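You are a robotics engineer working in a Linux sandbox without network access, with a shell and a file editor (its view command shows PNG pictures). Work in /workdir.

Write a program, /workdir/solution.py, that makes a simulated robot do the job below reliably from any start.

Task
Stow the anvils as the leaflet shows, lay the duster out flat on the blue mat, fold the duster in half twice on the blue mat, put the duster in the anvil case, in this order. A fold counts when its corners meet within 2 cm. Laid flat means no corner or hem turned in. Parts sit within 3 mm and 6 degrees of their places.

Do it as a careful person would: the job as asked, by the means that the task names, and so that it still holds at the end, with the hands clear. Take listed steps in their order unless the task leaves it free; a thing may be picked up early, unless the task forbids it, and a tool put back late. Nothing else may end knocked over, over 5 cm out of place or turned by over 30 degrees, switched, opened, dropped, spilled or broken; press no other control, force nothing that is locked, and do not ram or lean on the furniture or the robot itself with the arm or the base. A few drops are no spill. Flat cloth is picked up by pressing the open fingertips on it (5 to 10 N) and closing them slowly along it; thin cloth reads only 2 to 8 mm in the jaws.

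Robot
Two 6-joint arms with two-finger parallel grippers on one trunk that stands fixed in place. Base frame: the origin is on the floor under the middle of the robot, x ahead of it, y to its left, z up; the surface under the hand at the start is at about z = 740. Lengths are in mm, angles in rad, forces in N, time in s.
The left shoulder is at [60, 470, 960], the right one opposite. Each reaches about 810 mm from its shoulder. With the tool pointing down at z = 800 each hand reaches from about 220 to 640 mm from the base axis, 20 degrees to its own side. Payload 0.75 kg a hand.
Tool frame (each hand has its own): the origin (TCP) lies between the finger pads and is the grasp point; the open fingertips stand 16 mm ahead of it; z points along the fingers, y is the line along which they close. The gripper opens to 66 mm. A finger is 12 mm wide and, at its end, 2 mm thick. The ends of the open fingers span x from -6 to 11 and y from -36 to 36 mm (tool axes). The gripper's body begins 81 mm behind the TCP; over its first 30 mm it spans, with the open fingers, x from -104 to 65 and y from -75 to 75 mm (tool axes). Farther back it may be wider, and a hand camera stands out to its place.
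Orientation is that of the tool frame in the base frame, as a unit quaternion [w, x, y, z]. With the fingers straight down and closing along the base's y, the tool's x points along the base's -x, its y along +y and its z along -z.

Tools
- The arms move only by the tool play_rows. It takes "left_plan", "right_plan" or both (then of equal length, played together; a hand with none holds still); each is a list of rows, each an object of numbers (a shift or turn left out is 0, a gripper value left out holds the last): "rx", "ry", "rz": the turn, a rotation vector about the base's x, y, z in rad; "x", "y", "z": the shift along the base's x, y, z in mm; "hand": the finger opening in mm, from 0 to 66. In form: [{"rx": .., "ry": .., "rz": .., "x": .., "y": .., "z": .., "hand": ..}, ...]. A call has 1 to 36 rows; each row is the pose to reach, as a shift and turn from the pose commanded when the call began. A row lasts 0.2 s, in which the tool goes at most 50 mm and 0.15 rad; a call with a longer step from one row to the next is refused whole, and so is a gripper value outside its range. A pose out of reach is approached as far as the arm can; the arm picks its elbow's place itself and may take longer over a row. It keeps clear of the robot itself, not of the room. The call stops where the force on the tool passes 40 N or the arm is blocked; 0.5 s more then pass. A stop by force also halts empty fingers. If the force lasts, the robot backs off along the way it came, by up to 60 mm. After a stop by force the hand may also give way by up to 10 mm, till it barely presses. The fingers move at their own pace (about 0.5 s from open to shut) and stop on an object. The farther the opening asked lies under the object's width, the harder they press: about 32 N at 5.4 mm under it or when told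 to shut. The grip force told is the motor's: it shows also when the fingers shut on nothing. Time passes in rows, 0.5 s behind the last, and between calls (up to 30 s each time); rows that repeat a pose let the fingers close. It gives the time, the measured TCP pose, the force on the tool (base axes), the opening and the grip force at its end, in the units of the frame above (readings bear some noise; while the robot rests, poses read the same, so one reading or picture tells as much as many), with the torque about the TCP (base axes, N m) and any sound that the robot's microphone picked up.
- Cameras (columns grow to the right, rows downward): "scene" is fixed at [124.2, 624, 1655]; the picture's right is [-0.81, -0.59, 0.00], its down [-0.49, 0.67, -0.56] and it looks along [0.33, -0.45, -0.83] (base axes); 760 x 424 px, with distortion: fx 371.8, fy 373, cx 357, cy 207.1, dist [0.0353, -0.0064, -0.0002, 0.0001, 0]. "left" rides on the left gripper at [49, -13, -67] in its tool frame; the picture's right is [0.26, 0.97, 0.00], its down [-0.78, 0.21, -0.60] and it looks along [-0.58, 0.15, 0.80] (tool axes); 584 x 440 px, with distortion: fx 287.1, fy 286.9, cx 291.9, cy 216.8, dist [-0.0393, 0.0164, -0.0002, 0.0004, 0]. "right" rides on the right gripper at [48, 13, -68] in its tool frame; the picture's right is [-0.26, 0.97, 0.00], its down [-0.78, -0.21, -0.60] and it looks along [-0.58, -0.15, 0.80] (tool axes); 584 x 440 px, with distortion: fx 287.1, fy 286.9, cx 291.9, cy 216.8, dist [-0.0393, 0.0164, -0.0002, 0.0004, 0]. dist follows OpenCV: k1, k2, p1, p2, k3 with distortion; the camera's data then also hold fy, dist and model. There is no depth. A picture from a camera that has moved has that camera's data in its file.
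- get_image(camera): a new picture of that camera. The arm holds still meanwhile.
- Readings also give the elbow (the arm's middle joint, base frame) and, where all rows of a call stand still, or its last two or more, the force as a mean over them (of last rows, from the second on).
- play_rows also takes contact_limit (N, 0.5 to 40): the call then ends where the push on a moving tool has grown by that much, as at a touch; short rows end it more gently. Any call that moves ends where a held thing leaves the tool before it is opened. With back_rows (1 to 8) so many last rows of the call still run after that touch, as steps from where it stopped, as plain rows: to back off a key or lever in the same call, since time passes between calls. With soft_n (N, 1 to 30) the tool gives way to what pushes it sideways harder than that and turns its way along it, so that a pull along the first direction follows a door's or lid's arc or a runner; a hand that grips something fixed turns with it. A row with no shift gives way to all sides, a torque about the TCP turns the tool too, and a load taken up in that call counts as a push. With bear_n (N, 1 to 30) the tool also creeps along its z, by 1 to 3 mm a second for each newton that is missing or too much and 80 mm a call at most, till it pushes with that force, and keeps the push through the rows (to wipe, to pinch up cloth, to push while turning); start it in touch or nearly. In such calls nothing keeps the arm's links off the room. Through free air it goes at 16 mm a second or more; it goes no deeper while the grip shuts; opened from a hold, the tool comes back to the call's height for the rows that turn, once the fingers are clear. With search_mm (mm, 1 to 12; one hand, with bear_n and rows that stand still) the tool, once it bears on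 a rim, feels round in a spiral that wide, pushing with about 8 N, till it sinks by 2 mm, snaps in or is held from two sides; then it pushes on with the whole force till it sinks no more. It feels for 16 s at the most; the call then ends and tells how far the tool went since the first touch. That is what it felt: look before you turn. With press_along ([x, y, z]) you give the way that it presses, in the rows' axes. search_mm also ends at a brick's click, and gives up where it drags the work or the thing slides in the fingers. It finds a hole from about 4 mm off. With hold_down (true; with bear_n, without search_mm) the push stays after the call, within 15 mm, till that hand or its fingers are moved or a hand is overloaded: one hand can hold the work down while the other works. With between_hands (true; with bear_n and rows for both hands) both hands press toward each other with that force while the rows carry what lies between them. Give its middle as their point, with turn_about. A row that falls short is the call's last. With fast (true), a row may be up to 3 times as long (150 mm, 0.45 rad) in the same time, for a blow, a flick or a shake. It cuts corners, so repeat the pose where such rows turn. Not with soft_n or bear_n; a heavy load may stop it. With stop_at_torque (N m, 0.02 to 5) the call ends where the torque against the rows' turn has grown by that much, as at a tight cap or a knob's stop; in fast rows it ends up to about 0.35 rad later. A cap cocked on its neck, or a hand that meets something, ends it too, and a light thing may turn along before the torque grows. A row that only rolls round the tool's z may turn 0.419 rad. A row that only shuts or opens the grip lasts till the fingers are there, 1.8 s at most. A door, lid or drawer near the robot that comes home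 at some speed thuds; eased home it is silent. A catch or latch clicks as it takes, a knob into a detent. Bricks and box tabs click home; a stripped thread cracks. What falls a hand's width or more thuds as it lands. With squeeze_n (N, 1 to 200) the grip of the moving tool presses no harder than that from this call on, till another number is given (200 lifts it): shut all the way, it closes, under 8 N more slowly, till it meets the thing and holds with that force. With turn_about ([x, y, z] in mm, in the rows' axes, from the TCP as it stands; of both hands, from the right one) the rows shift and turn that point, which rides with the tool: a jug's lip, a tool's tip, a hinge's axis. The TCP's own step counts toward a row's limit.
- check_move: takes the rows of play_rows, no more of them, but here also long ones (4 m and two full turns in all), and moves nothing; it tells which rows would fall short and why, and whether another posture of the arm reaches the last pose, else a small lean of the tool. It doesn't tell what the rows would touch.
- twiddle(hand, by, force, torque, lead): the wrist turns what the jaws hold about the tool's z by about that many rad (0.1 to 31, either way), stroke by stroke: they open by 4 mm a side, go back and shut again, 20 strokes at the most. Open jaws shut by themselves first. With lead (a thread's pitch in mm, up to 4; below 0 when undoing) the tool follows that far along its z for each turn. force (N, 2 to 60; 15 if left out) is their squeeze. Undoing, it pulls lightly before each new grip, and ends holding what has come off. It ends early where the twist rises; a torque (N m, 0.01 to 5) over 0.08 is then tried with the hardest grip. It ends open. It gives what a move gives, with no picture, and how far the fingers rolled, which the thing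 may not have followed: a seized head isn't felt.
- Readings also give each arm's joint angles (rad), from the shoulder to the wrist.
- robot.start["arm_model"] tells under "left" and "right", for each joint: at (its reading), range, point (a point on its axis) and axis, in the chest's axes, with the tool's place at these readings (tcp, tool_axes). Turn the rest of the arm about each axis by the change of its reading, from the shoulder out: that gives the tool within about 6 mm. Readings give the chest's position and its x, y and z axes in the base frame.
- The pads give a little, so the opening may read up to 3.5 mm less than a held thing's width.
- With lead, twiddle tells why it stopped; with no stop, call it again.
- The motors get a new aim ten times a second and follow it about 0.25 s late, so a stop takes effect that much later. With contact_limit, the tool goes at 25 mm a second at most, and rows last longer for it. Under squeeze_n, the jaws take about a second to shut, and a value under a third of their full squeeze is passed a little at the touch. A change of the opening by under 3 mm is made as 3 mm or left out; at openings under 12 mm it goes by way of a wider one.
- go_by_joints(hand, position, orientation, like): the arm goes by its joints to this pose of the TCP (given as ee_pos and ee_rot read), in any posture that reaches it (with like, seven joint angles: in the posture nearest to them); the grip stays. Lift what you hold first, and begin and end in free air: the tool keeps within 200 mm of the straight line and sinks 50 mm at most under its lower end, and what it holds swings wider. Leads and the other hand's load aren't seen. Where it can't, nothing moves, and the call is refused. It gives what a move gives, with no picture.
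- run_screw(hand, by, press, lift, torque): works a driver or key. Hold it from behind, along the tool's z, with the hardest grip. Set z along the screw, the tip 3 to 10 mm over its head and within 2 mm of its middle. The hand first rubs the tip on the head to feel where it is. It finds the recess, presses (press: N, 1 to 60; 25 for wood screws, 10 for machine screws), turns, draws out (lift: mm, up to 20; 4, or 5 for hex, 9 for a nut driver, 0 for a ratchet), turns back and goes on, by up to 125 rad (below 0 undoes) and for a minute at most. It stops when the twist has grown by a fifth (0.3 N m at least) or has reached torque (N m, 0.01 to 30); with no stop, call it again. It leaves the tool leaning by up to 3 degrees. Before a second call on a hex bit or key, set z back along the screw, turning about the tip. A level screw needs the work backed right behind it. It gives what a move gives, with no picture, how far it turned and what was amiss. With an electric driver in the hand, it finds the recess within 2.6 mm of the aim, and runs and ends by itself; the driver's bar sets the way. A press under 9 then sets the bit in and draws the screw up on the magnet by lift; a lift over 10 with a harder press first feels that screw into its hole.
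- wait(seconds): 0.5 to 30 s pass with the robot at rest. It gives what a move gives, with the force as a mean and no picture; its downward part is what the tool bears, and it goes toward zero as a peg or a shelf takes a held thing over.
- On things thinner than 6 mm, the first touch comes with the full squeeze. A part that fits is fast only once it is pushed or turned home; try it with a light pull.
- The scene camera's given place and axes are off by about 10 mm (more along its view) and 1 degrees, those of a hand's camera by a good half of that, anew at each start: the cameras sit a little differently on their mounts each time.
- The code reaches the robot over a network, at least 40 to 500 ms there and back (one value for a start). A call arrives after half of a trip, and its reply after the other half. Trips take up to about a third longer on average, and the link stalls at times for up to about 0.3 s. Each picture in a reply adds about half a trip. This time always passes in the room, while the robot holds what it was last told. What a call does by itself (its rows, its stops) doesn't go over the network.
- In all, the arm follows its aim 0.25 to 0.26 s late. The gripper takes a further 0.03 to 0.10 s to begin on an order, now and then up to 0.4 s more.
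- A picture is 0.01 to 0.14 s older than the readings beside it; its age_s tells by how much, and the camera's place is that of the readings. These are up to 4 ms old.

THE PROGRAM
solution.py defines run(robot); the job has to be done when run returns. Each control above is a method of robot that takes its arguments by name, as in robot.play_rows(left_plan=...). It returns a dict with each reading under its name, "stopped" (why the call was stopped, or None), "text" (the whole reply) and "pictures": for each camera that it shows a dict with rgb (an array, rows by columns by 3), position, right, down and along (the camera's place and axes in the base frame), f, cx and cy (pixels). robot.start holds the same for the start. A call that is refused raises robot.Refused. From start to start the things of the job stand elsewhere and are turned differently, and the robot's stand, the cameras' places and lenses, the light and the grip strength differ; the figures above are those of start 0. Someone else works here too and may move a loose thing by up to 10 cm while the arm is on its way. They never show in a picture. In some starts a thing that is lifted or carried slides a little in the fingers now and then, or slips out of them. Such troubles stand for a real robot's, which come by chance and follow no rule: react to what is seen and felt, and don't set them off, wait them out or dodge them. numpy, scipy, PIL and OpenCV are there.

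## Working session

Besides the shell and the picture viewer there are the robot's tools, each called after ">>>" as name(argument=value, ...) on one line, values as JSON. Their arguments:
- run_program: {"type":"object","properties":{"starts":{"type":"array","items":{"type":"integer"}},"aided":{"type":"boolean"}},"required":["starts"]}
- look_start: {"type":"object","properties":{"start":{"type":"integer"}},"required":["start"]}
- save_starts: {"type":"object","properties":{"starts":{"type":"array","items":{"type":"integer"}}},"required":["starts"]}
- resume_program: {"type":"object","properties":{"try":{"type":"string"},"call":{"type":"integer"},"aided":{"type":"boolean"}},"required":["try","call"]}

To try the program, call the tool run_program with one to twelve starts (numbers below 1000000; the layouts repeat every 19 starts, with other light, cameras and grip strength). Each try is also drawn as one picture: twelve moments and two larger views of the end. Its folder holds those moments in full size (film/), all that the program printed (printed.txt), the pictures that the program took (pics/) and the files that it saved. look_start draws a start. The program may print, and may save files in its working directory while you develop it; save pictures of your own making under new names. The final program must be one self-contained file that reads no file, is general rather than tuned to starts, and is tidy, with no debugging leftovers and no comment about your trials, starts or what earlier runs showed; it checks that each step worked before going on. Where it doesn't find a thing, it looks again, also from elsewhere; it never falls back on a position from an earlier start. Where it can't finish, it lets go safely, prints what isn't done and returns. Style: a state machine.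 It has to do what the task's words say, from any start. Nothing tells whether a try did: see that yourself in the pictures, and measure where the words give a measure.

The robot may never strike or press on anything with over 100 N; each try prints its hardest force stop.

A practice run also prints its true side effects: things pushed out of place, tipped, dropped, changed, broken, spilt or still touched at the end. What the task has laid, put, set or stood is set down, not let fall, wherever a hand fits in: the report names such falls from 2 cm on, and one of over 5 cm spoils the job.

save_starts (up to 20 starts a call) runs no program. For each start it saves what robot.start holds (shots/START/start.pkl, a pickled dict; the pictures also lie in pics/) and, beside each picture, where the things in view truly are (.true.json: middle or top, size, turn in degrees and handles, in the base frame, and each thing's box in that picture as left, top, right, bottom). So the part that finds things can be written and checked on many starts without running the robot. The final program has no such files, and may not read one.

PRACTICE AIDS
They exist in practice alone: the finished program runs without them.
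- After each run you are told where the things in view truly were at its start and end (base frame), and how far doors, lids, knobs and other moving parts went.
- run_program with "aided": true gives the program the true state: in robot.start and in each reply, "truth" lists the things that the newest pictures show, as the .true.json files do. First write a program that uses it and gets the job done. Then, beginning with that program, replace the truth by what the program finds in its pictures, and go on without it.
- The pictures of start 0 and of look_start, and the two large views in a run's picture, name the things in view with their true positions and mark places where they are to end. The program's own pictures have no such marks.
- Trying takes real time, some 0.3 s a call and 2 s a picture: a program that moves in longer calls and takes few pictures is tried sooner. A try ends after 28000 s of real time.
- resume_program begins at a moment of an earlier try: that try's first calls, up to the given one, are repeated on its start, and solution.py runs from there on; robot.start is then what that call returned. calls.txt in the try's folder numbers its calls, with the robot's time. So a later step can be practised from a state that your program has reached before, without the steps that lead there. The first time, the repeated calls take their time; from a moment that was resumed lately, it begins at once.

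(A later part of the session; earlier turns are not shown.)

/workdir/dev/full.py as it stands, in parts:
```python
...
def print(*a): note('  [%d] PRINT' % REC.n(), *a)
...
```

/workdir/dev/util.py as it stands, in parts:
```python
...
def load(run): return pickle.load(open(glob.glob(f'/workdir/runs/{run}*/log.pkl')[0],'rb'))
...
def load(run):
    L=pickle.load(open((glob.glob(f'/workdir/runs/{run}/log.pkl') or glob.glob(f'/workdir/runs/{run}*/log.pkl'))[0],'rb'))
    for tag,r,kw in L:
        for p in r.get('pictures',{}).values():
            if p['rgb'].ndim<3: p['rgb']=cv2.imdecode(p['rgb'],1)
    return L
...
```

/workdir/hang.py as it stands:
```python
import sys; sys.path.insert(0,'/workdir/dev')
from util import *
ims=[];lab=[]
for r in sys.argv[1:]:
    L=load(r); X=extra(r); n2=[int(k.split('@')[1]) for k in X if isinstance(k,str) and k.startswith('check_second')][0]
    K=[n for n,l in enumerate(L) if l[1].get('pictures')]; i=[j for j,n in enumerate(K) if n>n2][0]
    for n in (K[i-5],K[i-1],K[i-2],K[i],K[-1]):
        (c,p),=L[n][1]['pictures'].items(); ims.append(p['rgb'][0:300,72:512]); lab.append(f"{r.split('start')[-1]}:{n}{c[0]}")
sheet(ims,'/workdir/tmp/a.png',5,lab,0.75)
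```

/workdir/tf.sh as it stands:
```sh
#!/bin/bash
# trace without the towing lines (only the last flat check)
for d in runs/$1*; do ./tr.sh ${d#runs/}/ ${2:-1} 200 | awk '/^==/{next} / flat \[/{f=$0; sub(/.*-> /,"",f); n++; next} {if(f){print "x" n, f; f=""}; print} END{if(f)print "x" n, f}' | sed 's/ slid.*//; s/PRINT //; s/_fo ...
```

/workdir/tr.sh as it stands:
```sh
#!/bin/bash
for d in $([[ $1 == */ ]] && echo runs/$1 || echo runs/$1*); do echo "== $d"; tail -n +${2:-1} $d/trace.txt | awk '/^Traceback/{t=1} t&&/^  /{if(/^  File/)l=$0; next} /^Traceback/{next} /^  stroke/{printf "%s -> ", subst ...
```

```bash
cd /workdir; ./tf.sh 043 | grep -v stroke | cut -c1-110; python top.py 260 1.0 6 043:second; python - <<'E'
import sys; sys.path.insert(0,'dev')
import pickle
L=pickle.load(open('runs/043_start0/log.pkl','rb')) if __import__('os').path.exists('runs/043_start0/log.pkl') else None
if L:
    for n,r,k in L[::-1]:
        t=[x for x in r.get('truth') or [] if x['name']=='duster']
        if t: print(t[0]); break
E
```

```text
layout 0 off=30
x7 75 flat [282 278 283 281] [398 396] 76.5 [438 62] -3 top 0 
 [85] play_rows stopped in row 3 (left hand): the held thing left the tool; the commanded pose is now the meas
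 [85] Hitch in fold_once: stopped in row 3 (left hand): the held thing left the tool; the commanded pose is no
85 let_go check_flat
x9 98 flat [278 279 272 280] [398 385] 74.3 [439 71] -1 top 11 
l [120 124] 27@43 c4 -> [106] CLOSE {'left case': 9}
102 smooth_duster check_flat
x10 107 flat [281 279 273 279] [400 386] 74.3 [442 73] -2 top 12 
l [120 124] 25@43 c4 -> [115] CLOSE {'left case': 8}
111 smooth_duster check_flat
x11 116 flat [278 280 273 282] [401 387] 74.4 [448 76] -4 top 12 
l [121 124] 25@41 c4 -> [126] CLOSE {'left case': 9}
120 smooth_duster check_flat
x12 127 flat [283 280 269 279] [403 383] 73.9 [463 91] -3 top 14 
l [-141 -110] 22@-138 c4 -> 131 smooth_duster check_flat
 [135] Stopped: the step check_flat doesn't succeed.
layout 1
x1 9 flat [230 281 211 275] [350 359] 62.3 [485 -355] 1 top 1 
 pinched 66.1 [-224 -220 -69] [56 -222 -32] [26 11 -1] [-249 2 -1]
14 lift_corner check_flat
x5 49 flat [252 253 241 280] [370 356] 63.7 [490 -260] 16 top 21 
53 smooth_duster tow_duster
x6 57 flat [156 279 215 279] [327 340] 54.6 [457 -167] 4 top 22 
61 smooth_duster tow_duster
x7 66 flat [206 191 203 184] [268 287] 43.8 [464 -46] 5 top 24 
l [78 122] 90@55 c30 -> 71 smooth_duster check_flat
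x8 76 flat [205 189 206 185] [268 287] 43.6 [464 -45] 5 top 22 
l [78 122] 90@55 c30 -> 81 smooth_duster check_flat
x9 86 flat [202 190 207 186] [272 284] 43.5 [466 -44] 7 top 33 
l [78 122] 90@55 c30 -> 91 smooth_duster check_flat
x10 96 flat [196 187 201 185] [272 272] 42.2 [473 -37] 7 top 23 
l [76 122] 90@54 c30 -> 101 smooth_duster check_flat
x11 106 flat [193 192 199 173] [272 262] 40.8 [479 -28] 10 top 24 
l [-78 122] 90@141 c30 -> 109 smooth_duster check_flat
x12 114 flat [149 275 202 281] [327 329] 51.2 [420 10] -1 top 25 
118 smooth_duster tow_duster
l [121 122] 10@64 c27 -> [122] Stopped: the step check_flat doesn't succeed.
layout 11
x9 86 flat [281 278 283 281] [398 395] 76.5 [434 69] 0 top 0 
 pinched l1.9 r2.2 [-1 8] [1 -3]
 hangs l1.9 r2.2 [-5 -1 -6] [-2 -2 0]
104 first [137 285 141 283] [326 306] 38.0 [444 37] 1 D-A [-6 -8] C-B [-4 -6] 
 [116] play_rows stopped in row 5 (left hand): the held thing left the tool; the commanded pose is now the mea
 [116] Hitch in fold_twice: stopped in row 5 (left hand): the held thing left the tool; the commanded pose is 
116 let_go check_first
117 first [131 271 141 282] [320 296] 36.2 [442 38] 0 D-A [-11 -2] C-B [-7 -2] 
 [130] play_rows stopped in row 3 (left hand): the held thing left the tool; the commanded pose is now the mea
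 [130] Hitch in fold_twice: stopped in row 3 (left hand): the held thing left the tool; the commanded pose is 
130 let_go check_first
131 first [136 262 141 276] [315 290] 35.6 [441 38] 1 D-A [-15 -1] C-B [-5 -3] 
 [144] play_rows stopped in row 3 (right hand): the held thing left the tool; the commanded pose is now the me
 [144] Hitch in fold_twice: stopped in row 3 (right hand): the held thing left the tool; the commanded pose is
 [144] Stopped: stopped in row 3 (right hand): the held thing left the tool; the commanded pose is now the mea
layout 12 off=70 crease=22
x4 39 flat [280 279 282 281] [402 392] 76.2 [431 -91] -0 top 3 
 [48] CLOSE {'left platform': 0}
 pinched r2.5 l7.5 [-3 12] [-2 -1]
 hangs r2.5 l2.1 [-7 -3 -9] [-5 -7 -5]
 [55] CLOSE {'left platform': 6}
57 first [140 283 142 281] [324 305] 38.0 [446 -105] -0 D-A [-12 -5] C-B [-10 -16] 
 pinched r3.6 l3.6 [-27 -11] [-7 2]
 hangs r2.5 l2.0 [-32 -29 26] [-34 -11 9]
74 second [137 122 162 128] [182 206] 20.9 [439 -0] 0  [-9 16 4] [-28 34 0] [-28 31 2] MAX 44 
 pinched 6.1 [-13 -60 14] [-43 -40 -5] [-22 -30 17] [-11 -73 -4]
 hangs 4.4 [20 -92 -145] [-44 -23 -184] [10 -43 -14] [6 -60 -55]
92 stowed [91 164 83 127] [174 163] 16.8 [525 223] 27  [14 -47 0] [36 24 1] [3 -28 0] MAX 74 
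layout 16
x7 75 flat [279 279 283 280] [397 396] 75.9 [444 -60] -0 top 0 
 [90] play_rows stopped in row 5 (left hand): the held thing left the tool; the commanded pose is now the meas
 [90] Hitch in fold_once: stopped in row 5 (left hand): the held thing left the tool; the commanded pose is no
90 let_go check_flat
x8 91 flat [264 280 262 282] [386 383] 71.8 [447 -60] 0 top 13 
r [119 -105] 42@-43 c4 -> 99 smooth_duster check_flat
x10 114 flat [275 280 283 281] [395 397] 75.6 [449 -61] -0 top 2 
 [128] play_rows stopped in row 4 (right hand): the held thing left the tool; the commanded pose is now the me
 [128] Hitch in fold_once: stopped in row 4 (right hand): the held thing left the tool; the commanded pose is 
128 let_go check_flat
x11 129 flat [266 280 268 282] [388 387] 72.7 [451 -62] -0 top 12 
r [123 -107] 38@-44 c6 -> 137 smooth_duster check_flat
x12 143 flat [283 277 281 280] [395 398] 75.8 [469 -87] 1 top 3 
l [-121 121] 30@122 c5 -> [153] Stopped: the step check_flat doesn't succeed.
layout 17 off=30
x1 9 flat [183 281 252 293] [381 334] 61.7 [498 -342] -10 top 1 
 pinched 65.9 [-102 -236 -18] [169 -231 -94] [240 -43 -1] [-19 8 15]
14 lift_corner check_flat
x8 84 flat [281 277 283 277] [393 397] 75.7 [452 -76] -1 top 5 
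 pinched r2.0 l2.0 [-2 11] [-0 -1]
 hangs r2.0 l2.0 [-7 -7 -7] [-2 -5 0]
107 first [139 285 142 282] [325 308] 38.0 [447 -97] 2 D-A [-5 -7] C-B [-3 -8] 
 pinched r4.7 l3.9 [-0 4] [6 11]
 hangs r4.3 l2.0 [-20 1 1] [-39 7 -1]
123 second [137 129 141 142] [190 198] 18.9 [448 -1] -1  [-1 4 3] [10 2 -2] [2 2 -1] MAX 12 
 pinched 6.2 [-7 -26 9] [-21 -14 1] [-5 -27 -2] [-8 -30 6]
 hangs 6.2 [-8 -26 7] [-42 -33 -193] [-7 -27 -4] [-9 -31 4]
140 stowed [135 138 140 129] [207 175] 18.8 [501 305] 0  [0 0 3] [-3 85 -1] [1 6 -1] MAX 85 
layout 2 off=30 crease=22
x6 61 flat [280 279 283 279] [398 394] 75.8 [430 -62] -2 top 0 
 pinched r2.3 l2.3 [-3 5] [-1 -1]
 hangs r2.3 l2.3 [-8 -16 -8] [-1 -2 3]
80 first [138 285 142 283] [325 308] 38.0 [437 -98] 1 D-A [-4 -9] C-B [-3 -4] 
 pinched r6.1 l2.3 [-5 1] [5 -2]
 hangs r3.5 l2.0 [-26 -7 1] [-30 -8 -6]
97 second [140 123 144 144] [195 194] 19.1 [449 -1] 0  [-3 -8 1] [12 -1 -2] [-0 4 -2] MAX 17 
 pinched 4.1 [-5 -26 39] [-15 -25 -3] [-3 -19 -1] [-10 -22 11]
 hangs 3.8 [-5 -27 38] [-48 -37 -201] [-4 -18 -2] [-11 -22 10]
115 stowed [132 147 134 130] [209 173] 19.0 [488 302] 11  [-3 -8 6] [-6 68 0] [-2 6 0] MAX 76 
layout 3 crease=22
x6 65 flat [281 279 283 281] [399 396] 76.5 [429 77] -0 top 0 
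 pinched l2.1 r2.1 [-3 8] [-1 3]
 hangs l2.1 r2.1 [-5 -2 -3] [-2 -3 0]
83 first [135 285 141 283] [325 308] 38.1 [439 34] -0 D-A [-6 -8] C-B [-4 -6] 
 pinched r1.8 l2.1 [4 -5] [12 -3]
 hangs r1.8 l1.8 [-23 -1 1] [-30 5 -12]
101 second [134 131 146 140] [193 197] 19.2 [444 40] -2  [-7 4 2] [-7 21 0] [-2 8 1] MAX 22 
 pinched 3.5 [2 -4 32] [-25 -12 0] [-0 -5 8] [5 -11 6]
 hangs 3.5 [1 -5 33] [-32 -96 -208] [0 -6 9] [5 -12 8]
119 stowed [132 163 129 145] [213 190] 20.1 [496 392] 4  [-24 -11 13] [27 -17 2] [-14 4 2] MAX 53 
layout 4 off=70
x12 131 flat [282 279 283 280] [398 396] 76.0 [439 -63] 1 top 0 
 [143] play_rows stopped in row 7 (right hand): the held thing left the tool; the commanded pose is now the me
 [143] Hitch in fold_once: stopped in row 7 (right hand): the held thing left the tool; the commanded pose is 
143 let_go check_flat
 [144] Stopped: the step check_flat doesn't succeed.
layout 5 off=30
x6 57 flat [281 278 282 280] [400 393] 76.0 [441 -92] -1 top 2 
 [66] CLOSE {'left platform': 4}
 pinched r2.2 l8.3 [-4 1] [-3 -3]
 hangs r2.2 l2.2 [-5 -2 -7] [-3 -2 1]
 [74] CLOSE {'left platform': 2}
76 first [138 281 142 285] [324 307] 38.1 [442 -106] 1 D-A [-5 -7] C-B [-3 -1] 
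 pinched r6.1 l2.1 [-4 6] [5 -1]
 hangs r3.4 l2.1 [-36 -9 -1] [-37 -18 -5]
92 second [139 129 149 145] [197 201] 19.4 [449 -8] 0  [-3 -8 2] [12 5 -2] [3 1 -1] MAX 20 
 pinched 6.2 [-7 -27 10] [-26 -18 -7] [-1 -21 -2] [-3 -22 7]
 hangs 6.1 [-8 -28 9] [-33 -31 -211] [-2 -21 -3] [-3 -22 5]
108 stowed [116 134 144 132] [201 168] 19.7 [498 204] 11  [-3 -6 3] [1 59 0] [2 2 0] MAX 65 
layout 6 crease=22
x5 52 flat [280 277 284 280] [398 395] 76.3 [427 -114] -7 top 0 
l [122 122] 40@89 c5 -> [61] CLOSE {'left case': 9}
x6 62 flat [282 277 281 281] [401 392] 75.7 [441 -92] 0 top 5 
 [71] CLOSE {'left platform': 4}
 pinched r2.0 l2.0 [-4 11] [1 1]
 hangs r2.0 l2.0 [-4 -2 -8] [-0 -2 2]
 [78] CLOSE {'left platform': 1}
80 first [138 284 142 284] [325 308] 37.9 [441 -105] -1 D-A [-4 -7] C-B [-2 -3] 
 [90] play_rows stopped in row 1 (right hand): the held thing left the tool; the commanded pose is now the mea
 [90] Hitch in fold_twice: stopped in row 1 (right hand): the held thing left the tool; the commanded pose is 
90 let_go check_first
91 first [140 276 142 280] [320 302] 37.2 [439 -105] -0 D-A [-5 -5] C-B [-2 -3] 
 pinched r3.4 l2.4 [-4 0] [3 -1]
 hangs r3.4 l2.0 [-21 -3 2] [-25 -8 -5]
111 second [140 123 135 143] [200 182] 18.1 [451 -13] 4  [-1 -8 -1] [16 -4 -1] [1 7 -1] MAX 19 
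 pinched 4.4 [-3 -1 7] [-9 -25 -5] [-11 -5 -4] [-3 -2 -4]
 hangs 2.4 [-1 -1 9] [69 -148 -181] [51 -155 -194] [-1 -1 -3]
131 stowed [228 46 203 157] [202 258] 24.8 [525 160] 23  [-16 -10 19] [160 -66 28] [141 -80 18] MAX 185 
layout 9 off=30
x3 26 flat [283 274 225 282] [397 353] 68.7 [459 -200] -15 top 20 
l [-121 121] 72@125 c48 -> 30 smooth_duster check_flat
x6 56 flat [280 277 269 283] [402 381] 73.9 [444 -95] 2 top 14 
61 smooth_duster tow_duster
x7 67 flat [281 278 282 278] [397 394] 76.0 [434 -68] -3 top 3 
 pinched r2.0 l2.2 [-4 11] [-1 -1]
 hangs r2.0 l2.2 [-8 -16 -8] [-3 -1 0]
86 first [139 285 143 284] [328 307] 38.2 [444 -102] 0 D-A [-6 -8] C-B [-5 -7] 
 pinched r7.3 l2.4 [-1 8] [10 14]
 hangs r2.2 l2.2 [-31 7 2] [-42 6 -7]
103 second [132 131 138 144] [189 196] 18.9 [444 -2] -2  [-6 3 2] [9 -6 -3] [-4 -7 -3] MAX 18 
 pinched 7.7 [-8 -15 15] [-24 -23 -8] [-13 -27 -4] [-12 -21 1]
 hangs 6.6 [-9 -16 15] [-27 -46 -207] [-11 -29 -4] [-11 -22 2]
120 stowed [129 119 148 137] [193 184] 18.1 [509 297] 4  [1 1 6] [-2 31 -1] [1 -7 -1] MAX 38 
{'name': 'duster', 'centre': [459.0, 88.0, 743.0], 'corners': [[306.0, -52.0, 743.0], [586.0, -61.0, 744.0], [604.0, 219.0, 743.0], [330.0, 229.0, 743.0]], 'top_z': 753.0, 'own_corners': [[306.0, -52.0, 743.0], [586.0, -61.0, 744.0], [604.0, 219.0, 743.0], [330.0, 229.0, 743.0]], 'lies_open': 1.0}
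```

View /workdir/tmp/a.png

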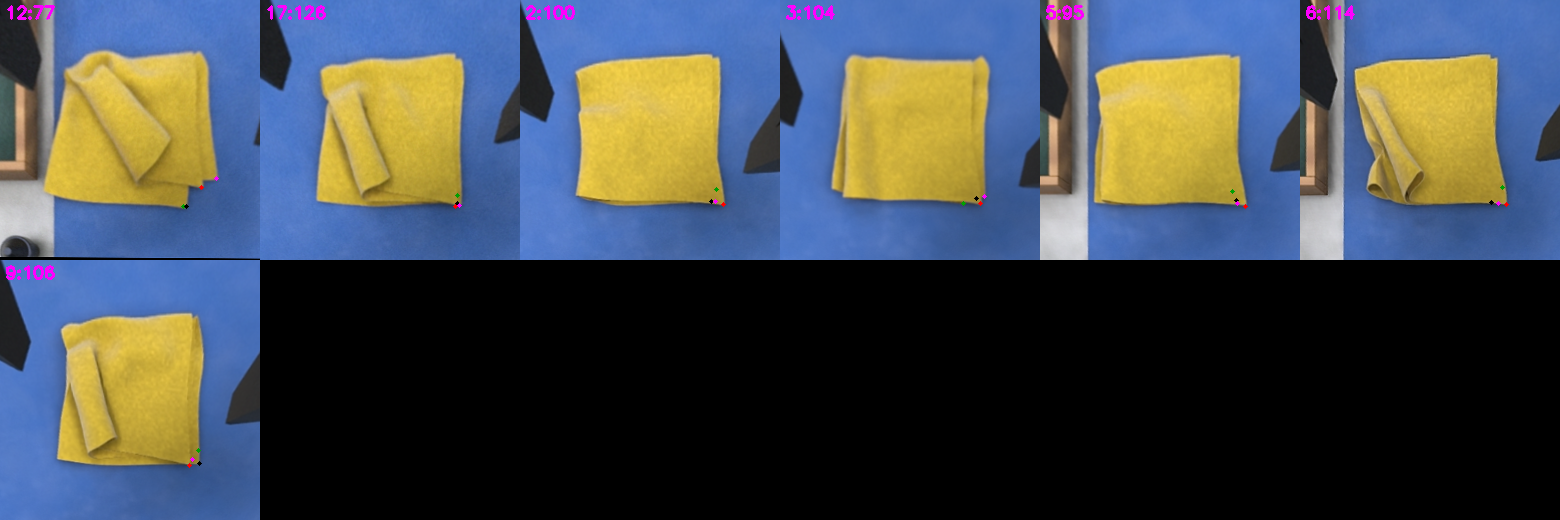

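```bash
cd /workdir; python - <<'E'
import pickle
for d in ('043_start17','043_start2'):
    L=pickle.load(open(f'runs/{d}/log.pkl','rb'))
    seen=None
    for i,(n,r,k) in enumerate(L):
        t=[x for x in r.get('truth') or [] if x['name']=='duster']
        if t and i>(100 if '17' in d else 75):
            t=t[0]; print(i,{k:v for k,v in t.items() if k not in('name','centre')})
E
cat dev/hang.py; cat dev/util.py | head -60
```

```text
101 {'corners': [[311.0, 41.0, 748.0], [304.0, -208.0, 743.0], [586.0, -210.0, 744.0], [591.0, 44.0, 743.0]], 'top_z': 757.0, 'own_corners': [[304.0, -208.0, 743.0], [586.0, -210.0, 744.0], [591.0, 44.0, 743.0], [311.0, 41.0, 748.0]], 'lies_open': 0.92}
102 {'corners': [[303.0, -202.0, 890.0], [295.0, -219.0, 772.0], [577.0, -221.0, 886.0], [581.0, -208.0, 872.0]], 'top_z': 899.0, 'own_corners': [[293.0, -216.0, 759.0], [575.0, -219.0, 759.0], [577.0, -212.0, 758.0], [300.0, -209.0, 765.0]], 'lies_open': 0.11}
103 {'corners': [[303.0, -203.0, 890.0], [295.0, -221.0, 772.0], [577.0, -221.0, 886.0], [581.0, -208.0, 872.0]], 'top_z': 899.0, 'own_corners': [[293.0, -218.0, 758.0], [575.0, -218.0, 759.0], [577.0, -213.0, 759.0], [300.0, -211.0, 765.0]], 'lies_open': 0.11}
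104 {'corners': [[303.0, -203.0, 890.0], [295.0, -220.0, 772.0], [577.0, -221.0, 886.0], [581.0, -208.0, 872.0]], 'top_z': 899.0, 'own_corners': [[293.0, -218.0, 758.0], [575.0, -218.0, 759.0], [577.0, -213.0, 759.0], [300.0, -211.0, 765.0]], 'lies_open': 0.11}
105 {'corners': [[305.0, -48.0, 750.0], [301.0, -176.0, 744.0], [583.0, -164.0, 745.0], [585.0, -43.0, 746.0]], 'top_z': 774.0, 'own_corners': [[301.0, -176.0, 744.0], [583.0, -164.0, 745.0], [586.0, -156.0, 744.0], [306.0, -169.0, 743.0]], 'lies_open': 0.5}
106 {'corners': [[304.0, -36.0, 753.0], [301.0, -176.0, 744.0], [583.0, -164.0, 745.0], [582.0, -26.0, 757.0]], 'top_z': 757.0, 'own_corners': [[301.0, -176.0, 744.0], [583.0, -164.0, 745.0], [586.0, -156.0, 744.0], [306.0, -169.0, 743.0]], 'lies_open': 0.52}
107 {'corners': [[304.0, -36.0, 753.0], [301.0, -176.0, 744.0], [583.0, -164.0, 745.0], [582.0, -26.0, 757.0]], 'top_z': 757.0, 'own_corners': [[301.0, -176.0, 744.0], [583.0, -164.0, 745.0], [586.0, -156.0, 744.0], [306.0, -169.0, 743.0]], 'lies_open': 0.52}
108 {'corners': [[304.0, -36.0, 753.0], [301.0, -176.0, 744.0], [583.0, -164.0, 745.0], [582.0, -26.0, 757.0]], 'top_z': 757.0, 'own_corners': [[301.0, -176.0, 744.0], [583.0, -164.0, 745.0], [586.0, -156.0, 744.0], [306.0, -169.0, 743.0]], 'lies_open': 0.52}
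109 {'corners': [[304.0, -36.0, 753.0], [301.0, -176.0, 744.0], [583.0, -164.0, 745.0], [582.0, -26.0, 757.0]], 'top_z': 757.0, 'own_corners': [[301.0, -176.0, 744.0], [583.0, -164.0, 745.0], [586.0, -156.0, 744.0], [306.0, -169.0, 743.0]], 'lies_open': 0.52}
110 {'corners': [[304.0, -36.0, 753.0], [301.0, -176.0, 744.0], [583.0, -164.0, 745.0], [582.0, -26.0, 757.0]], 'top_z': 757.0, 'own_corners': [[301.0, -176.0, 744.0], [583.0, -164.0, 745.0], [586.0, -156.0, 744.0], [306.0, -169.0, 743.0]], 'lies_open': 0.52}
111 {'corners': [[304.0, -36.0, 753.0], [301.0, -176.0, 744.0], [583.0, -164.0, 745.0], [582.0, -26.0, 757.0]], 'top_z': 757.0, 'own_corners': [[301.0, -176.0, 744.0], [583.0, -164.0, 745.0], [586.0, -156.0, 744.0], [306.0, -169.0, 743.0]], 'lies_open': 0.52}
112 {'corners': [[304.0, -36.0, 753.0], [301.0, -176.0, 744.0], [583.0, -164.0, 745.0], [582.0, -26.0, 757.0]], 'top_z': 757.0, 'own_corners': [[301.0, -176.0, 744.0], [583.0, -164.0, 745.0], [586.0, -156.0, 744.0], [306.0, -169.0, 743.0]], 'lies_open': 0.52}
113 {'corners': [[304.0, -36.0, 753.0], [301.0, -176.0, 744.0], [583.0, -164.0, 745.0], [582.0, -26.0, 757.0]], 'top_z': 757.0, 'own_corners': [[301.0, -176.0, 744.0], [583.0, -164.0, 745.0], [586.0, -156.0, 744.0], [306.0, -169.0, 743.0]], 'lies_open': 0.52}
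114 {'corners': [[305.0, -35.0, 753.0], [301.0, -176.0, 744.0], [583.0, -164.0, 745.0], [582.0, -27.0, 759.0]], 'top_z': 759.0, 'own_corners': [[301.0, -176.0, 744.0], [583.0, -164.0, 745.0], [586.0, -156.0, 744.0], [306.0, -169.0, 743.0]], 'lies_open': 0.52}
115 {'corners': [[305.0, -35.0, 753.0], [302.0, -176.0, 744.0], [583.0, -164.0, 745.0], [582.0, -27.0, 758.0]], 'top_z': 758.0, 'own_corners': [[302.0, -176.0, 744.0], [583.0, -164.0, 745.0], [586.0, -156.0, 744.0], [306.0, -169.0, 743.0]], 'lies_open': 0.52}
116 {'corners': [[321.0, -78.0, 759.0], [317.0, -171.0, 743.0], [568.0, -165.0, 746.0], [567.0, -35.0, 755.0]], 'top_z': 778.0, 'own_corners': [[314.0, -169.0, 744.0], [568.0, -165.0, 746.0], [571.0, -160.0, 744.0], [317.0, -171.0, 743.0]], 'lies_open': 0.43}
117 {'corners': [[321.0, -78.0, 759.0], [317.0, -171.0, 743.0], [568.0, -165.0, 746.0], [567.0, -35.0, 755.0]], 'top_z': 778.0, 'own_corners': [[314.0, -169.0, 744.0], [568.0, -165.0, 746.0], [571.0, -160.0, 744.0], [317.0, -171.0, 743.0]], 'lies_open': 0.43}
118 {'corners': [[254.0, -60.0, 755.0], [293.0, -67.0, 753.0], [308.0, 70.0, 764.0], [273.0, 60.0, 883.0]], 'top_z': 895.0, 'own_corners': [[254.0, -60.0, 755.0], [293.0, -66.0, 757.0], [293.0, -67.0, 753.0], [273.0, -66.0, 754.0]], 'lies_open': 0.11}
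119 {'corners': [[251.0, -59.0, 756.0], [291.0, -67.0, 753.0], [306.0, 70.0, 763.0], [273.0, 61.0, 883.0]], 'top_z': 895.0, 'own_corners': [[251.0, -59.0, 756.0], [291.0, -66.0, 757.0], [291.0, -67.0, 753.0], [270.0, -66.0, 754.0]], 'lies_open': 0.11}
120 {'corners': [[251.0, -59.0, 756.0], [290.0, -67.0, 753.0], [306.0, 70.0, 763.0], [273.0, 61.0, 883.0]], 'top_z': 895.0, 'own_corners': [[251.0, -59.0, 756.0], [290.0, -66.0, 757.0], [290.0, -67.0, 753.0], [270.0, -66.0, 754.0]], 'lies_open': 0.11}
121 {'corners': [[375.0, -73.0, 745.0], [500.0, -74.0, 751.0], [498.0, 58.0, 742.0], [381.0, 70.0, 751.0]], 'top_z': 780.0, 'own_corners': [[373.0, -67.0, 748.0], [384.0, -70.0, 743.0], [376.0, -71.0, 744.0], [375.0, -73.0, 745.0]], 'lies_open': 0.25}
122 {'corners': [[380.0, 71.0, 743.0], [374.0, -72.0, 745.0], [513.0, -71.0, 753.0], [498.0, 64.0, 753.0]], 'top_z': 771.0, 'own_corners': [[373.0, -68.0, 748.0], [384.0, -70.0, 743.0], [376.0, -70.0, 744.0], [374.0, -72.0, 745.0]], 'lies_open': 0.26}
123 {'corners': [[380.0, 71.0, 743.0], [374.0, -72.0, 745.0], [513.0, -71.0, 753.0], [500.0, 64.0, 755.0]], 'top_z': 771.0, 'own_corners': [[373.0, -68.0, 748.0], [384.0, -70.0, 743.0], [376.0, -70.0, 744.0], [374.0, -72.0, 745.0]], 'lies_open': 0.26}
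124 {'corners': [[380.0, 71.0, 743.0], [374.0, -72.0, 745.0], [513.0, -71.0, 753.0], [500.0, 64.0, 755.0]], 'top_z': 771.0, 'own_corners': [[373.0, -68.0, 748.0], [384.0, -70.0, 743.0], [376.0, -70.0, 744.0], [374.0, -72.0, 745.0]], 'lies_open': 0.26}
125 {'corners': [[380.0, 71.0, 743.0], [374.0, -72.0, 745.0], [513.0, -71.0, 753.0], [500.0, 64.0, 755.0]], 'top_z': 771.0, 'own_corners': [[373.0, -68.0, 748.0], [384.0, -70.0, 743.0], [376.0, -70.0, 744.0], [374.0, -72.0, 745.0]], 'lies_open': 0.26}
126 {'corners': [[380.0, 71.0, 743.0], [374.0, -72.0, 745.0], [513.0, -71.0, 753.0], [500.0, 64.0, 755.0]], 'top_z': 771.0, 'own_corners': [[373.0, -68.0, 748.0], [384.0, -70.0, 743.0], [376.0, -70.0, 744.0], [374.0, -72.0, 745.0]], 'lies_open': 0.26}
127 {'corners': [[380.0, 71.0, 743.0], [374.0, -72.0, 745.0], [513.0, -71.0, 753.0], [500.0, 64.0, 755.0]], 'top_z': 771.0, 'own_corners': [[373.0, -68.0, 748.0], [384.0, -70.0, 743.0], [376.0, -70.0, 744.0], [374.0, -72.0, 745.0]], 'lies_open': 0.26}
128 {'corners': [[380.0, 71.0, 743.0], [374.0, -72.0, 745.0], [513.0, -71.0, 753.0], [500.0, 64.0, 755.0]], 'top_z': 771.0, 'own_corners': [[373.0, -68.0, 748.0], [384.0, -70.0, 743.0], [376.0, -70.0, 744.0], [374.0, -72.0, 745.0]], 'lies_open': 0.26}
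129 {'corners': [[380.0, 71.0, 743.0], [374.0, -72.0, 745.0], [513.0, -71.0, 753.0], [500.0, 64.0, 756.0]], 'top_z': 771.0, 'own_corners': [[373.0, -67.0, 748.0], [384.0, -70.0, 743.0], [376.0, -70.0, 744.0], [374.0, -72.0, 745.0]], 'lies_open': 0.26}
130 {'corners': [[380.0, 71.0, 743.0], [374.0, -72.0, 745.0], [513.0, -71.0, 753.0], [500.0, 64.0, 755.0]], 'top_z': 771.0, 'own_corners': [[373.0, -68.0, 748.0], [384.0, -70.0, 743.0], [376.0, -70.0, 744.0], [374.0, -72.0, 745.0]], 'lies_open': 0.26}
131 {'corners': [[378.0, 46.0, 775.0], [409.0, -74.0, 756.0], [512.0, -72.0, 751.0], [498.0, 65.0, 758.0]], 'top_z': 792.0, 'own_corners': [[410.0, -70.0, 759.0], [396.0, -58.0, 751.0], [412.0, -71.0, 748.0], [409.0, -74.0, 756.0]], 'lies_open': 0.22}
132 {'corners': [[378.0, 46.0, 774.0], [409.0, -74.0, 756.0], [512.0, -72.0, 751.0], [498.0, 65.0, 758.0]], 'top_z': 792.0, 'own_corners': [[410.0, -70.0, 759.0], [396.0, -58.0, 751.0], [412.0, -71.0, 748.0], [409.0, -74.0, 756.0]], 'lies_open': 0.22}
133 {'corners': [[378.0, 46.0, 774.0], [409.0, -74.0, 756.0], [512.0, -72.0, 751.0], [498.0, 65.0, 758.0]], 'top_z': 792.0, 'own_corners': [[410.0, -70.0, 759.0], [396.0, -58.0, 751.0], [412.0, -71.0, 748.0], [409.0, -74.0, 756.0]], 'lies_open': 0.22}
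134 {'corners': [[464.0, 416.0, 943.0], [487.0, 320.0, 764.0], [529.0, 333.0, 806.0], [562.0, 445.0, 865.0]], 'top_z': 984.0, 'own_corners': [[514.0, 327.0, 965.0], [487.0, 320.0, 764.0], [515.0, 326.0, 954.0], [513.0, 322.0, 962.0]], 'lies_open': 0.12}
135 {'corners': [[464.0, 416.0, 944.0], [484.0, 318.0, 765.0], [528.0, 331.0, 806.0], [561.0, 444.0, 864.0]], 'top_z': 984.0, 'own_corners': [[514.0, 327.0, 965.0], [484.0, 318.0, 765.0], [515.0, 326.0, 954.0], [513.0, 322.0, 962.0]], 'lies_open': 0.12}
136 {'corners': [[464.0, 418.0, 944.0], [480.0, 320.0, 765.0], [521.0, 323.0, 973.0], [562.0, 443.0, 864.0]], 'top_z': 984.0, 'own_corners': [[514.0, 327.0, 965.0], [480.0, 320.0, 765.0], [515.0, 326.0, 954.0], [513.0, 322.0, 962.0]], 'lies_open': 0.12}
137 {'corners': [[466.0, 419.0, 944.0], [479.0, 323.0, 764.0], [521.0, 323.0, 973.0], [564.0, 443.0, 865.0]], 'top_z': 984.0, 'own_corners': [[514.0, 327.0, 965.0], [479.0, 323.0, 764.0], [515.0, 326.0, 954.0], [513.0, 322.0, 962.0]], 'lies_open': 0.12}
138 {'corners': [[436.0, 360.0, 759.0], [453.0, 226.0, 763.0], [557.0, 244.0, 756.0], [546.0, 358.0, 782.0]], 'top_z': 797.0, 'own_corners': [[454.0, 230.0, 766.0], [432.0, 310.0, 749.0], [455.0, 230.0, 756.0], [453.0, 226.0, 763.0]], 'lies_open': 0.22}
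139 {'corners': [[436.0, 361.0, 760.0], [433.0, 226.0, 750.0], [560.0, 244.0, 752.0], [549.0, 362.0, 777.0]], 'top_z': 793.0, 'own_corners': [[433.0, 226.0, 753.0], [431.0, 311.0, 749.0], [434.0, 232.0, 749.0], [433.0, 226.0, 750.0]], 'lies_open': 0.24}
140 {'corners': [[436.0, 361.0, 760.0], [433.0, 226.0, 750.0], [560.0, 244.0, 752.0], [549.0, 362.0, 777.0]], 'top_z': 793.0, 'own_corners': [[433.0, 226.0, 753.0], [431.0, 311.0, 749.0], [434.0, 232.0, 749.0], [433.0, 226.0, 750.0]], 'lies_open': 0.24}
141 {'corners': [[436.0, 361.0, 760.0], [433.0, 226.0, 750.0], [560.0, 244.0, 752.0], [549.0, 362.0, 777.0]], 'top_z': 793.0, 'own_corners': [[433.0, 226.0, 753.0], [431.0, 311.0, 749.0], [434.0, 232.0, 749.0], [433.0, 226.0, 750.0]], 'lies_open': 0.24}
142 {'corners': [[436.0, 361.0, 760.0], [433.0, 226.0, 750.0], [560.0, 244.0, 752.0], [549.0, 362.0, 777.0]], 'top_z': 793.0, 'own_corners': [[433.0, 226.0, 753.0], [431.0, 311.0, 749.0], [434.0, 232.0, 749.0], [433.0, 226.0, 750.0]], 'lies_open': 0.24}
143 {'corners': [[436.0, 361.0, 760.0], [433.0, 226.0, 750.0], [560.0, 244.0, 752.0], [549.0, 362.0, 777.0]], 'top_z': 793.0, 'own_corners': [[433.0, 226.0, 753.0], [431.0, 311.0, 749.0], [434.0, 232.0, 749.0], [433.0, 226.0, 750.0]], 'lies_open': 0.24}
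76 {'corners': [[295.0, -217.0, 772.0], [576.0, -220.0, 887.0], [581.0, -212.0, 871.0], [300.0, -200.0, 765.0]], 'top_z': 900.0, 'own_corners': [[293.0, -216.0, 758.0], [574.0, -219.0, 761.0], [575.0, -217.0, 758.0], [300.0, -200.0, 765.0]], 'lies_open': 0.11}
77 {'corners': [[295.0, -217.0, 771.0], [577.0, -220.0, 887.0], [581.0, -212.0, 872.0], [301.0, -199.0, 765.0]], 'top_z': 900.0, 'own_corners': [[293.0, -215.0, 757.0], [574.0, -219.0, 761.0], [575.0, -217.0, 758.0], [301.0, -199.0, 765.0]], 'lies_open': 0.11}
78 {'corners': [[303.0, -44.0, 763.0], [298.0, -173.0, 744.0], [580.0, -164.0, 746.0], [584.0, -47.0, 743.0]], 'top_z': 771.0, 'own_corners': [[298.0, -173.0, 744.0], [580.0, -164.0, 746.0], [583.0, -161.0, 744.0], [303.0, -164.0, 743.0]], 'lies_open': 0.5}
79 {'corners': [[304.0, -32.0, 751.0], [299.0, -173.0, 744.0], [580.0, -165.0, 746.0], [582.0, -28.0, 756.0]], 'top_z': 756.0, 'own_corners': [[299.0, -173.0, 744.0], [580.0, -165.0, 746.0], [583.0, -161.0, 744.0], [303.0, -164.0, 743.0]], 'lies_open': 0.54}
80 {'corners': [[304.0, -32.0, 751.0], [299.0, -173.0, 744.0], [580.0, -165.0, 746.0], [582.0, -28.0, 756.0]], 'top_z': 756.0, 'own_corners': [[299.0, -173.0, 744.0], [580.0, -165.0, 746.0], [583.0, -161.0, 744.0], [303.0, -164.0, 743.0]], 'lies_open': 0.54}
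81 {'corners': [[304.0, -32.0, 751.0], [299.0, -173.0, 744.0], [580.0, -165.0, 746.0], [582.0, -28.0, 756.0]], 'top_z': 756.0, 'own_corners': [[299.0, -173.0, 744.0], [580.0, -165.0, 746.0], [583.0, -161.0, 744.0], [303.0, -164.0, 743.0]], 'lies_open': 0.54}
82 {'corners': [[304.0, -32.0, 751.0], [299.0, -173.0, 744.0], [580.0, -165.0, 746.0], [582.0, -28.0, 756.0]], 'top_z': 756.0, 'own_corners': [[299.0, -173.0, 744.0], [580.0, -165.0, 746.0], [583.0, -161.0, 744.0], [303.0, -164.0, 743.0]], 'lies_open': 0.54}
83 {'corners': [[304.0, -32.0, 751.0], [299.0, -173.0, 744.0], [580.0, -165.0, 746.0], [582.0, -28.0, 756.0]], 'top_z': 756.0, 'own_corners': [[299.0, -173.0, 744.0], [580.0, -165.0, 746.0], [583.0, -161.0, 744.0], [303.0, -164.0, 743.0]], 'lies_open': 0.54}
84 {'corners': [[304.0, -32.0, 751.0], [299.0, -173.0, 744.0], [580.0, -165.0, 746.0], [582.0, -28.0, 756.0]], 'top_z': 756.0, 'own_corners': [[299.0, -173.0, 744.0], [580.0, -165.0, 746.0], [583.0, -161.0, 744.0], [303.0, -164.0, 743.0]], 'lies_open': 0.54}
85 {'corners': [[304.0, -32.0, 751.0], [299.0, -173.0, 744.0], [580.0, -165.0, 746.0], [582.0, -28.0, 756.0]], 'top_z': 756.0, 'own_corners': [[299.0, -173.0, 744.0], [580.0, -165.0, 746.0], [583.0, -161.0, 744.0], [303.0, -164.0, 743.0]], 'lies_open': 0.54}
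86 {'corners': [[304.0, -32.0, 751.0], [299.0, -173.0, 744.0], [580.0, -165.0, 746.0], [582.0, -28.0, 756.0]], 'top_z': 756.0, 'own_corners': [[299.0, -173.0, 744.0], [580.0, -165.0, 746.0], [583.0, -161.0, 744.0], [303.0, -164.0, 743.0]], 'lies_open': 0.54}
87 {'corners': [[306.0, -31.0, 752.0], [298.0, -172.0, 744.0], [583.0, -161.0, 744.0], [580.0, -32.0, 764.0]], 'top_z': 764.0, 'own_corners': [[298.0, -172.0, 744.0], [579.0, -164.0, 746.0], [583.0, -161.0, 744.0], [303.0, -164.0, 743.0]], 'lies_open': 0.53}
88 {'corners': [[306.0, -31.0, 753.0], [298.0, -172.0, 744.0], [583.0, -161.0, 744.0], [581.0, -30.0, 761.0]], 'top_z': 761.0, 'own_corners': [[298.0, -172.0, 744.0], [579.0, -164.0, 746.0], [583.0, -161.0, 744.0], [303.0, -164.0, 743.0]], 'lies_open': 0.53}
89 {'corners': [[306.0, -32.0, 753.0], [299.0, -172.0, 744.0], [583.0, -161.0, 744.0], [581.0, -29.0, 759.0]], 'top_z': 759.0, 'own_corners': [[299.0, -172.0, 744.0], [579.0, -164.0, 746.0], [583.0, -161.0, 744.0], [303.0, -164.0, 743.0]], 'lies_open': 0.53}
90 {'corners': [[319.0, -49.0, 764.0], [309.0, -173.0, 745.0], [569.0, -164.0, 744.0], [570.0, -69.0, 758.0]], 'top_z': 783.0, 'own_corners': [[309.0, -173.0, 745.0], [566.0, -165.0, 746.0], [569.0, -164.0, 744.0], [316.0, -168.0, 743.0]], 'lies_open': 0.43}
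91 {'corners': [[319.0, -49.0, 764.0], [309.0, -173.0, 745.0], [569.0, -164.0, 744.0], [570.0, -69.0, 758.0]], 'top_z': 783.0, 'own_corners': [[309.0, -173.0, 745.0], [566.0, -165.0, 746.0], [569.0, -164.0, 744.0], [316.0, -168.0, 743.0]], 'lies_open': 0.43}
92 {'corners': [[242.0, 54.0, 765.0], [271.0, -74.0, 756.0], [301.0, -66.0, 762.0], [352.0, 40.0, 778.0]], 'top_z': 897.0, 'own_corners': [[271.0, -74.0, 756.0], [301.0, -66.0, 762.0], [299.0, -61.0, 753.0], [274.0, -68.0, 755.0]], 'lies_open': 0.1}
93 {'corners': [[242.0, 54.0, 766.0], [271.0, -75.0, 756.0], [302.0, -66.0, 762.0], [353.0, 39.0, 779.0]], 'top_z': 897.0, 'own_corners': [[271.0, -75.0, 756.0], [302.0, -66.0, 762.0], [300.0, -61.0, 754.0], [274.0, -68.0, 755.0]], 'lies_open': 0.11}
94 {'corners': [[242.0, 54.0, 766.0], [271.0, -74.0, 756.0], [301.0, -66.0, 762.0], [353.0, 40.0, 778.0]], 'top_z': 897.0, 'own_corners': [[271.0, -74.0, 756.0], [301.0, -66.0, 762.0], [300.0, -61.0, 754.0], [274.0, -68.0, 755.0]], 'lies_open': 0.11}
95 {'corners': [[394.0, 72.0, 743.0], [383.0, -73.0, 746.0], [510.0, -69.0, 763.0], [511.0, 58.0, 760.0]], 'top_z': 768.0, 'own_corners': [[383.0, -73.0, 746.0], [399.0, -68.0, 743.0], [387.0, -63.0, 743.0], [386.0, -66.0, 745.0]], 'lies_open': 0.24}
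96 {'corners': [[394.0, 72.0, 743.0], [382.0, -74.0, 745.0], [522.0, -67.0, 757.0], [497.0, 68.0, 752.0]], 'top_z': 763.0, 'own_corners': [[382.0, -74.0, 745.0], [399.0, -68.0, 743.0], [387.0, -63.0, 743.0], [386.0, -67.0, 745.0]], 'lies_open': 0.25}
97 {'corners': [[393.0, 72.0, 743.0], [384.0, -75.0, 746.0], [524.0, -68.0, 754.0], [507.0, 69.0, 758.0]], 'top_z': 763.0, 'own_corners': [[384.0, -75.0, 746.0], [399.0, -68.0, 743.0], [387.0, -63.0, 743.0], [387.0, -67.0, 745.0]], 'lies_open': 0.26}
98 {'corners': [[393.0, 72.0, 743.0], [384.0, -75.0, 746.0], [524.0, -68.0, 754.0], [507.0, 69.0, 758.0]], 'top_z': 763.0, 'own_corners': [[384.0, -75.0, 746.0], [399.0, -68.0, 743.0], [387.0, -63.0, 743.0], [387.0, -67.0, 745.0]], 'lies_open': 0.26}
99 {'corners': [[393.0, 72.0, 743.0], [384.0, -75.0, 746.0], [524.0, -68.0, 754.0], [507.0, 69.0, 758.0]], 'top_z': 763.0, 'own_corners': [[384.0, -75.0, 746.0], [399.0, -68.0, 743.0], [387.0, -63.0, 743.0], [387.0, -67.0, 745.0]], 'lies_open': 0.26}
100 {'corners': [[393.0, 72.0, 743.0], [384.0, -75.0, 746.0], [524.0, -68.0, 754.0], [507.0, 69.0, 758.0]], 'top_z': 763.0, 'own_corners': [[384.0, -75.0, 746.0], [399.0, -68.0, 743.0], [387.0, -63.0, 743.0], [387.0, -67.0, 745.0]], 'lies_open': 0.26}
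101 {'corners': [[393.0, 72.0, 743.0], [384.0, -75.0, 746.0], [524.0, -68.0, 754.0], [507.0, 69.0, 758.0]], 'top_z': 763.0, 'own_corners': [[384.0, -75.0, 746.0], [399.0, -68.0, 743.0], [387.0, -63.0, 743.0], [387.0, -67.0, 745.0]], 'lies_open': 0.26}
102 {'corners': [[393.0, 72.0, 743.0], [384.0, -75.0, 746.0], [524.0, -68.0, 754.0], [507.0, 69.0, 758.0]], 'top_z': 763.0, 'own_corners': [[384.0, -75.0, 746.0], [399.0, -68.0, 743.0], [387.0, -63.0, 743.0], [387.0, -67.0, 745.0]], 'lies_open': 0.26}
103 {'corners': [[393.0, 72.0, 743.0], [384.0, -75.0, 745.0], [524.0, -68.0, 754.0], [507.0, 69.0, 757.0]], 'top_z': 763.0, 'own_corners': [[384.0, -75.0, 745.0], [399.0, -68.0, 743.0], [387.0, -63.0, 743.0], [386.0, -67.0, 745.0]], 'lies_open': 0.26}
104 {'corners': [[393.0, 72.0, 743.0], [384.0, -75.0, 746.0], [524.0, -68.0, 754.0], [507.0, 69.0, 758.0]], 'top_z': 763.0, 'own_corners': [[384.0, -75.0, 746.0], [399.0, -68.0, 743.0], [387.0, -63.0, 743.0], [387.0, -67.0, 746.0]], 'lies_open': 0.26}
105 {'corners': [[393.0, 72.0, 743.0], [384.0, -74.0, 746.0], [523.0, -68.0, 754.0], [507.0, 69.0, 757.0]], 'top_z': 763.0, 'own_corners': [[384.0, -74.0, 746.0], [399.0, -68.0, 743.0], [387.0, -63.0, 743.0], [386.0, -67.0, 746.0]], 'lies_open': 0.26}
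106 {'corners': [[386.0, 62.0, 749.0], [407.0, -71.0, 743.0], [516.0, -68.0, 758.0], [503.0, 69.0, 764.0]], 'top_z': 786.0, 'own_corners': [[416.0, -71.0, 786.0], [407.0, -71.0, 743.0], [418.0, -65.0, 745.0], [412.0, -67.0, 758.0]], 'lies_open': 0.24}
107 {'corners': [[386.0, 61.0, 750.0], [407.0, -71.0, 743.0], [516.0, -68.0, 758.0], [502.0, 69.0, 764.0]], 'top_z': 785.0, 'own_corners': [[417.0, -72.0, 785.0], [407.0, -71.0, 743.0], [419.0, -65.0, 745.0], [412.0, -68.0, 757.0]], 'lies_open': 0.24}
108 {'corners': [[386.0, 61.0, 750.0], [407.0, -71.0, 743.0], [516.0, -68.0, 758.0], [502.0, 69.0, 764.0]], 'top_z': 785.0, 'own_corners': [[417.0, -72.0, 785.0], [407.0, -71.0, 743.0], [419.0, -65.0, 745.0], [412.0, -68.0, 757.0]], 'lies_open': 0.24}
109 {'corners': [[466.0, 399.0, 925.0], [473.0, 310.0, 757.0], [529.0, 327.0, 936.0], [565.0, 436.0, 854.0]], 'top_z': 996.0, 'own_corners': [[514.0, 323.0, 996.0], [473.0, 310.0, 757.0], [515.0, 331.0, 956.0], [509.0, 328.0, 968.0]], 'lies_open': 0.12}
110 {'corners': [[467.0, 315.0, 757.0], [514.0, 313.0, 893.0], [566.0, 435.0, 854.0], [466.0, 401.0, 925.0]], 'top_z': 996.0, 'own_corners': [[514.0, 323.0, 996.0], [467.0, 315.0, 757.0], [515.0, 332.0, 956.0], [508.0, 328.0, 968.0]], 'lies_open': 0.12}
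111 {'corners': [[466.0, 401.0, 925.0], [471.0, 313.0, 757.0], [519.0, 317.0, 907.0], [567.0, 436.0, 855.0]], 'top_z': 996.0, 'own_corners': [[514.0, 323.0, 996.0], [471.0, 313.0, 757.0], [515.0, 332.0, 956.0], [508.0, 328.0, 968.0]], 'lies_open': 0.12}
112 {'corners': [[465.0, 400.0, 926.0], [469.0, 311.0, 758.0], [519.0, 317.0, 907.0], [564.0, 436.0, 854.0]], 'top_z': 996.0, 'own_corners': [[514.0, 323.0, 996.0], [469.0, 311.0, 758.0], [515.0, 332.0, 956.0], [508.0, 328.0, 968.0]], 'lies_open': 0.12}
113 {'corners': [[419.0, 343.0, 761.0], [455.0, 228.0, 799.0], [550.0, 247.0, 759.0], [537.0, 372.0, 774.0]], 'top_z': 799.0, 'own_corners': [[455.0, 228.0, 799.0], [430.0, 297.0, 749.0], [456.0, 236.0, 758.0], [450.0, 233.0, 771.0]], 'lies_open': 0.2}
114 {'corners': [[419.0, 350.0, 758.0], [433.0, 221.0, 755.0], [556.0, 248.0, 750.0], [546.0, 376.0, 774.0]], 'top_z': 783.0, 'own_corners': [[433.0, 221.0, 755.0], [430.0, 297.0, 749.0], [434.0, 235.0, 749.0], [436.0, 229.0, 749.0]], 'lies_open': 0.24}
115 {'corners': [[419.0, 350.0, 758.0], [433.0, 221.0, 755.0], [556.0, 248.0, 750.0], [546.0, 376.0, 774.0]], 'top_z': 783.0, 'own_corners': [[433.0, 221.0, 755.0], [430.0, 297.0, 749.0], [434.0, 235.0, 749.0], [436.0, 229.0, 749.0]], 'lies_open': 0.24}
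116 {'corners': [[419.0, 350.0, 758.0], [433.0, 221.0, 755.0], [556.0, 248.0, 750.0], [546.0, 376.0, 774.0]], 'top_z': 783.0, 'own_corners': [[433.0, 221.0, 755.0], [430.0, 297.0, 749.0], [434.0, 235.0, 749.0], [436.0, 229.0, 749.0]], 'lies_open': 0.24}
117 {'corners': [[419.0, 350.0, 758.0], [433.0, 221.0, 755.0], [556.0, 248.0, 750.0], [546.0, 376.0, 774.0]], 'top_z': 783.0, 'own_corners': [[433.0, 221.0, 755.0], [430.0, 297.0, 749.0], [434.0, 235.0, 749.0], [436.0, 229.0, 749.0]], 'lies_open': 0.24}
118 {'corners': [[419.0, 350.0, 758.0], [433.0, 221.0, 755.0], [556.0, 248.0, 750.0], [546.0, 376.0, 774.0]], 'top_z': 783.0, 'own_corners': [[433.0, 221.0, 755.0], [430.0, 297.0, 749.0], [434.0, 235.0, 749.0], [436.0, 229.0, 749.0]], 'lies_open': 0.24}
119 {'corners': [[419.0, 350.0, 758.0], [433.0, 221.0, 755.0], [556.0, 248.0, 750.0], [546.0, 376.0, 774.0]], 'top_z': 783.0, 'own_corners': [[433.0, 221.0, 755.0], [430.0, 297.0, 749.0], [434.0, 235.0, 749.0], [436.0, 229.0, 749.0]], 'lies_open': 0.24}
120 {'corners': [[419.0, 350.0, 758.0], [433.0, 221.0, 755.0], [556.0, 248.0, 750.0], [546.0, 376.0, 774.0]], 'top_z': 783.0, 'own_corners': [[433.0, 221.0, 755.0], [430.0, 297.0, 749.0], [434.0, 235.0, 749.0], [436.0, 229.0, 749.0]], 'lies_open': 0.24}
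_drape = DusterStates.drape
def _drape2(self, end, way, taut=0):
    rig, l, r = self.rig, self.left, self.right
    base = moved(self.holds, UP * 150); rig.carry(self.holds, base); now = base
    for P in TRIALS:
        new = {r: base[r], l: (base[l][0] + (P.get('x', 0), P.get('y', 0), P.get('z', 0)), turn(UP * P.get('yaw', 0) * DEG) @ turn([P.get('roll', 0) * DEG, 0, 0]) @ base[l][1])}
        rig.carry(now, new); now = new; rig.wait(0.5); REC.get_image(camera='left'); T = tcorners()
        note(P, r.gap, l.gap, 'D-C', (T[0] - T[1]).round(), 'A-B', (T[3] - T[2]).round())
    raise SystemError
DusterStates.drape = _drape2
import pickle,cv2,numpy as np,glob,json,sys
def load(run): return pickle.load(open(glob.glob(f'/workdir/runs/{run}*/log.pkl')[0],'rb'))
def pics(log,cam=None):
    out=[]
    for tag,r,cmd in log:
        for c,p in r.get('pictures',{}).items():
            if cam in(None,c): out.append((tag,c,p,r))
    return out
def sheet(ims,name,cols=3,labels=None,scale=1):
    ims=[cv2.resize(np.ascontiguousarray(i),None,fx=scale,fy=scale,interpolation=cv2.INTER_CUBIC if scale>1 else cv2.INTER_AREA) for i in ims]
    h=max(i.shape[0] for i in ims); w=max(i.shape[1] for i in ims)
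    rows=(len(ims)+cols-1)//cols
    S=np.zeros((rows*h,cols*w,3),np.uint8)
    for k,i in enumerate(ims):
        if i.ndim==2: i=np.dstack([i]*3)
        y,x=k//cols*h,k%cols*w
        S[y:y+i.shape[0],x:x+i.shape[1]]=i[:,:,::-1]
        cv2.putText(S,str(labels[k] if labels else k),(x+5,y+18),0,0.55,(255,0,255),2)
    cv2.imwrite(name,S)
def load(run):
    L=pickle.load(open((glob.glob(f'/workdir/runs/{run}/log.pkl') or glob.glob(f'/workdir/runs/{run}*/log.pkl'))[0],'rb'))
    for tag,r,kw in L:
        for p in r.get('pictures',{}).values():
            if p['rgb'].ndim<3: p['rgb']=cv2.imdecode(p['rgb'],1)
    return L
def extra(run): return pickle.load(open((glob.glob(f'/workdir/runs/{run}/extra.pkl') or glob.glob(f'/workdir/runs/{run}*/extra.pkl'))[0],'rb'))
def source(g):
    exec(''.join(open(f).read() for f in sorted(glob.glob('/workdir/src/*.py'))),g)
    np.set_printoptions(precision=1,suppress=True,linewidth=200)
    def view_of(L,X,n):
        x=X[n]; v=g['View'](L[n][1]['pictures'][x['side']],x['white']); v.place,v.axes,v.tool=x['place'],x['axes'],x['tool']; v.fingers=g['finger_mask'](v,x['gap']); v.mat=x['state'][40:43]; v.case=x['state'][43:]
        T={}
        for t,r,k in L[:n+1]:
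            for o in r.get('truth') or []: T[o['name']]=o
        v.truth=T; v.mine=lambda p: g['to_base'](v.mat,np.array(p,float)-[*T['blue mat']['top'][:2],0])
        return v
    g['view_of']=view_of

import os
if os.path.exists('/workdir/tmp/a.png'): os.remove('/workdir/tmp/a.png')
```

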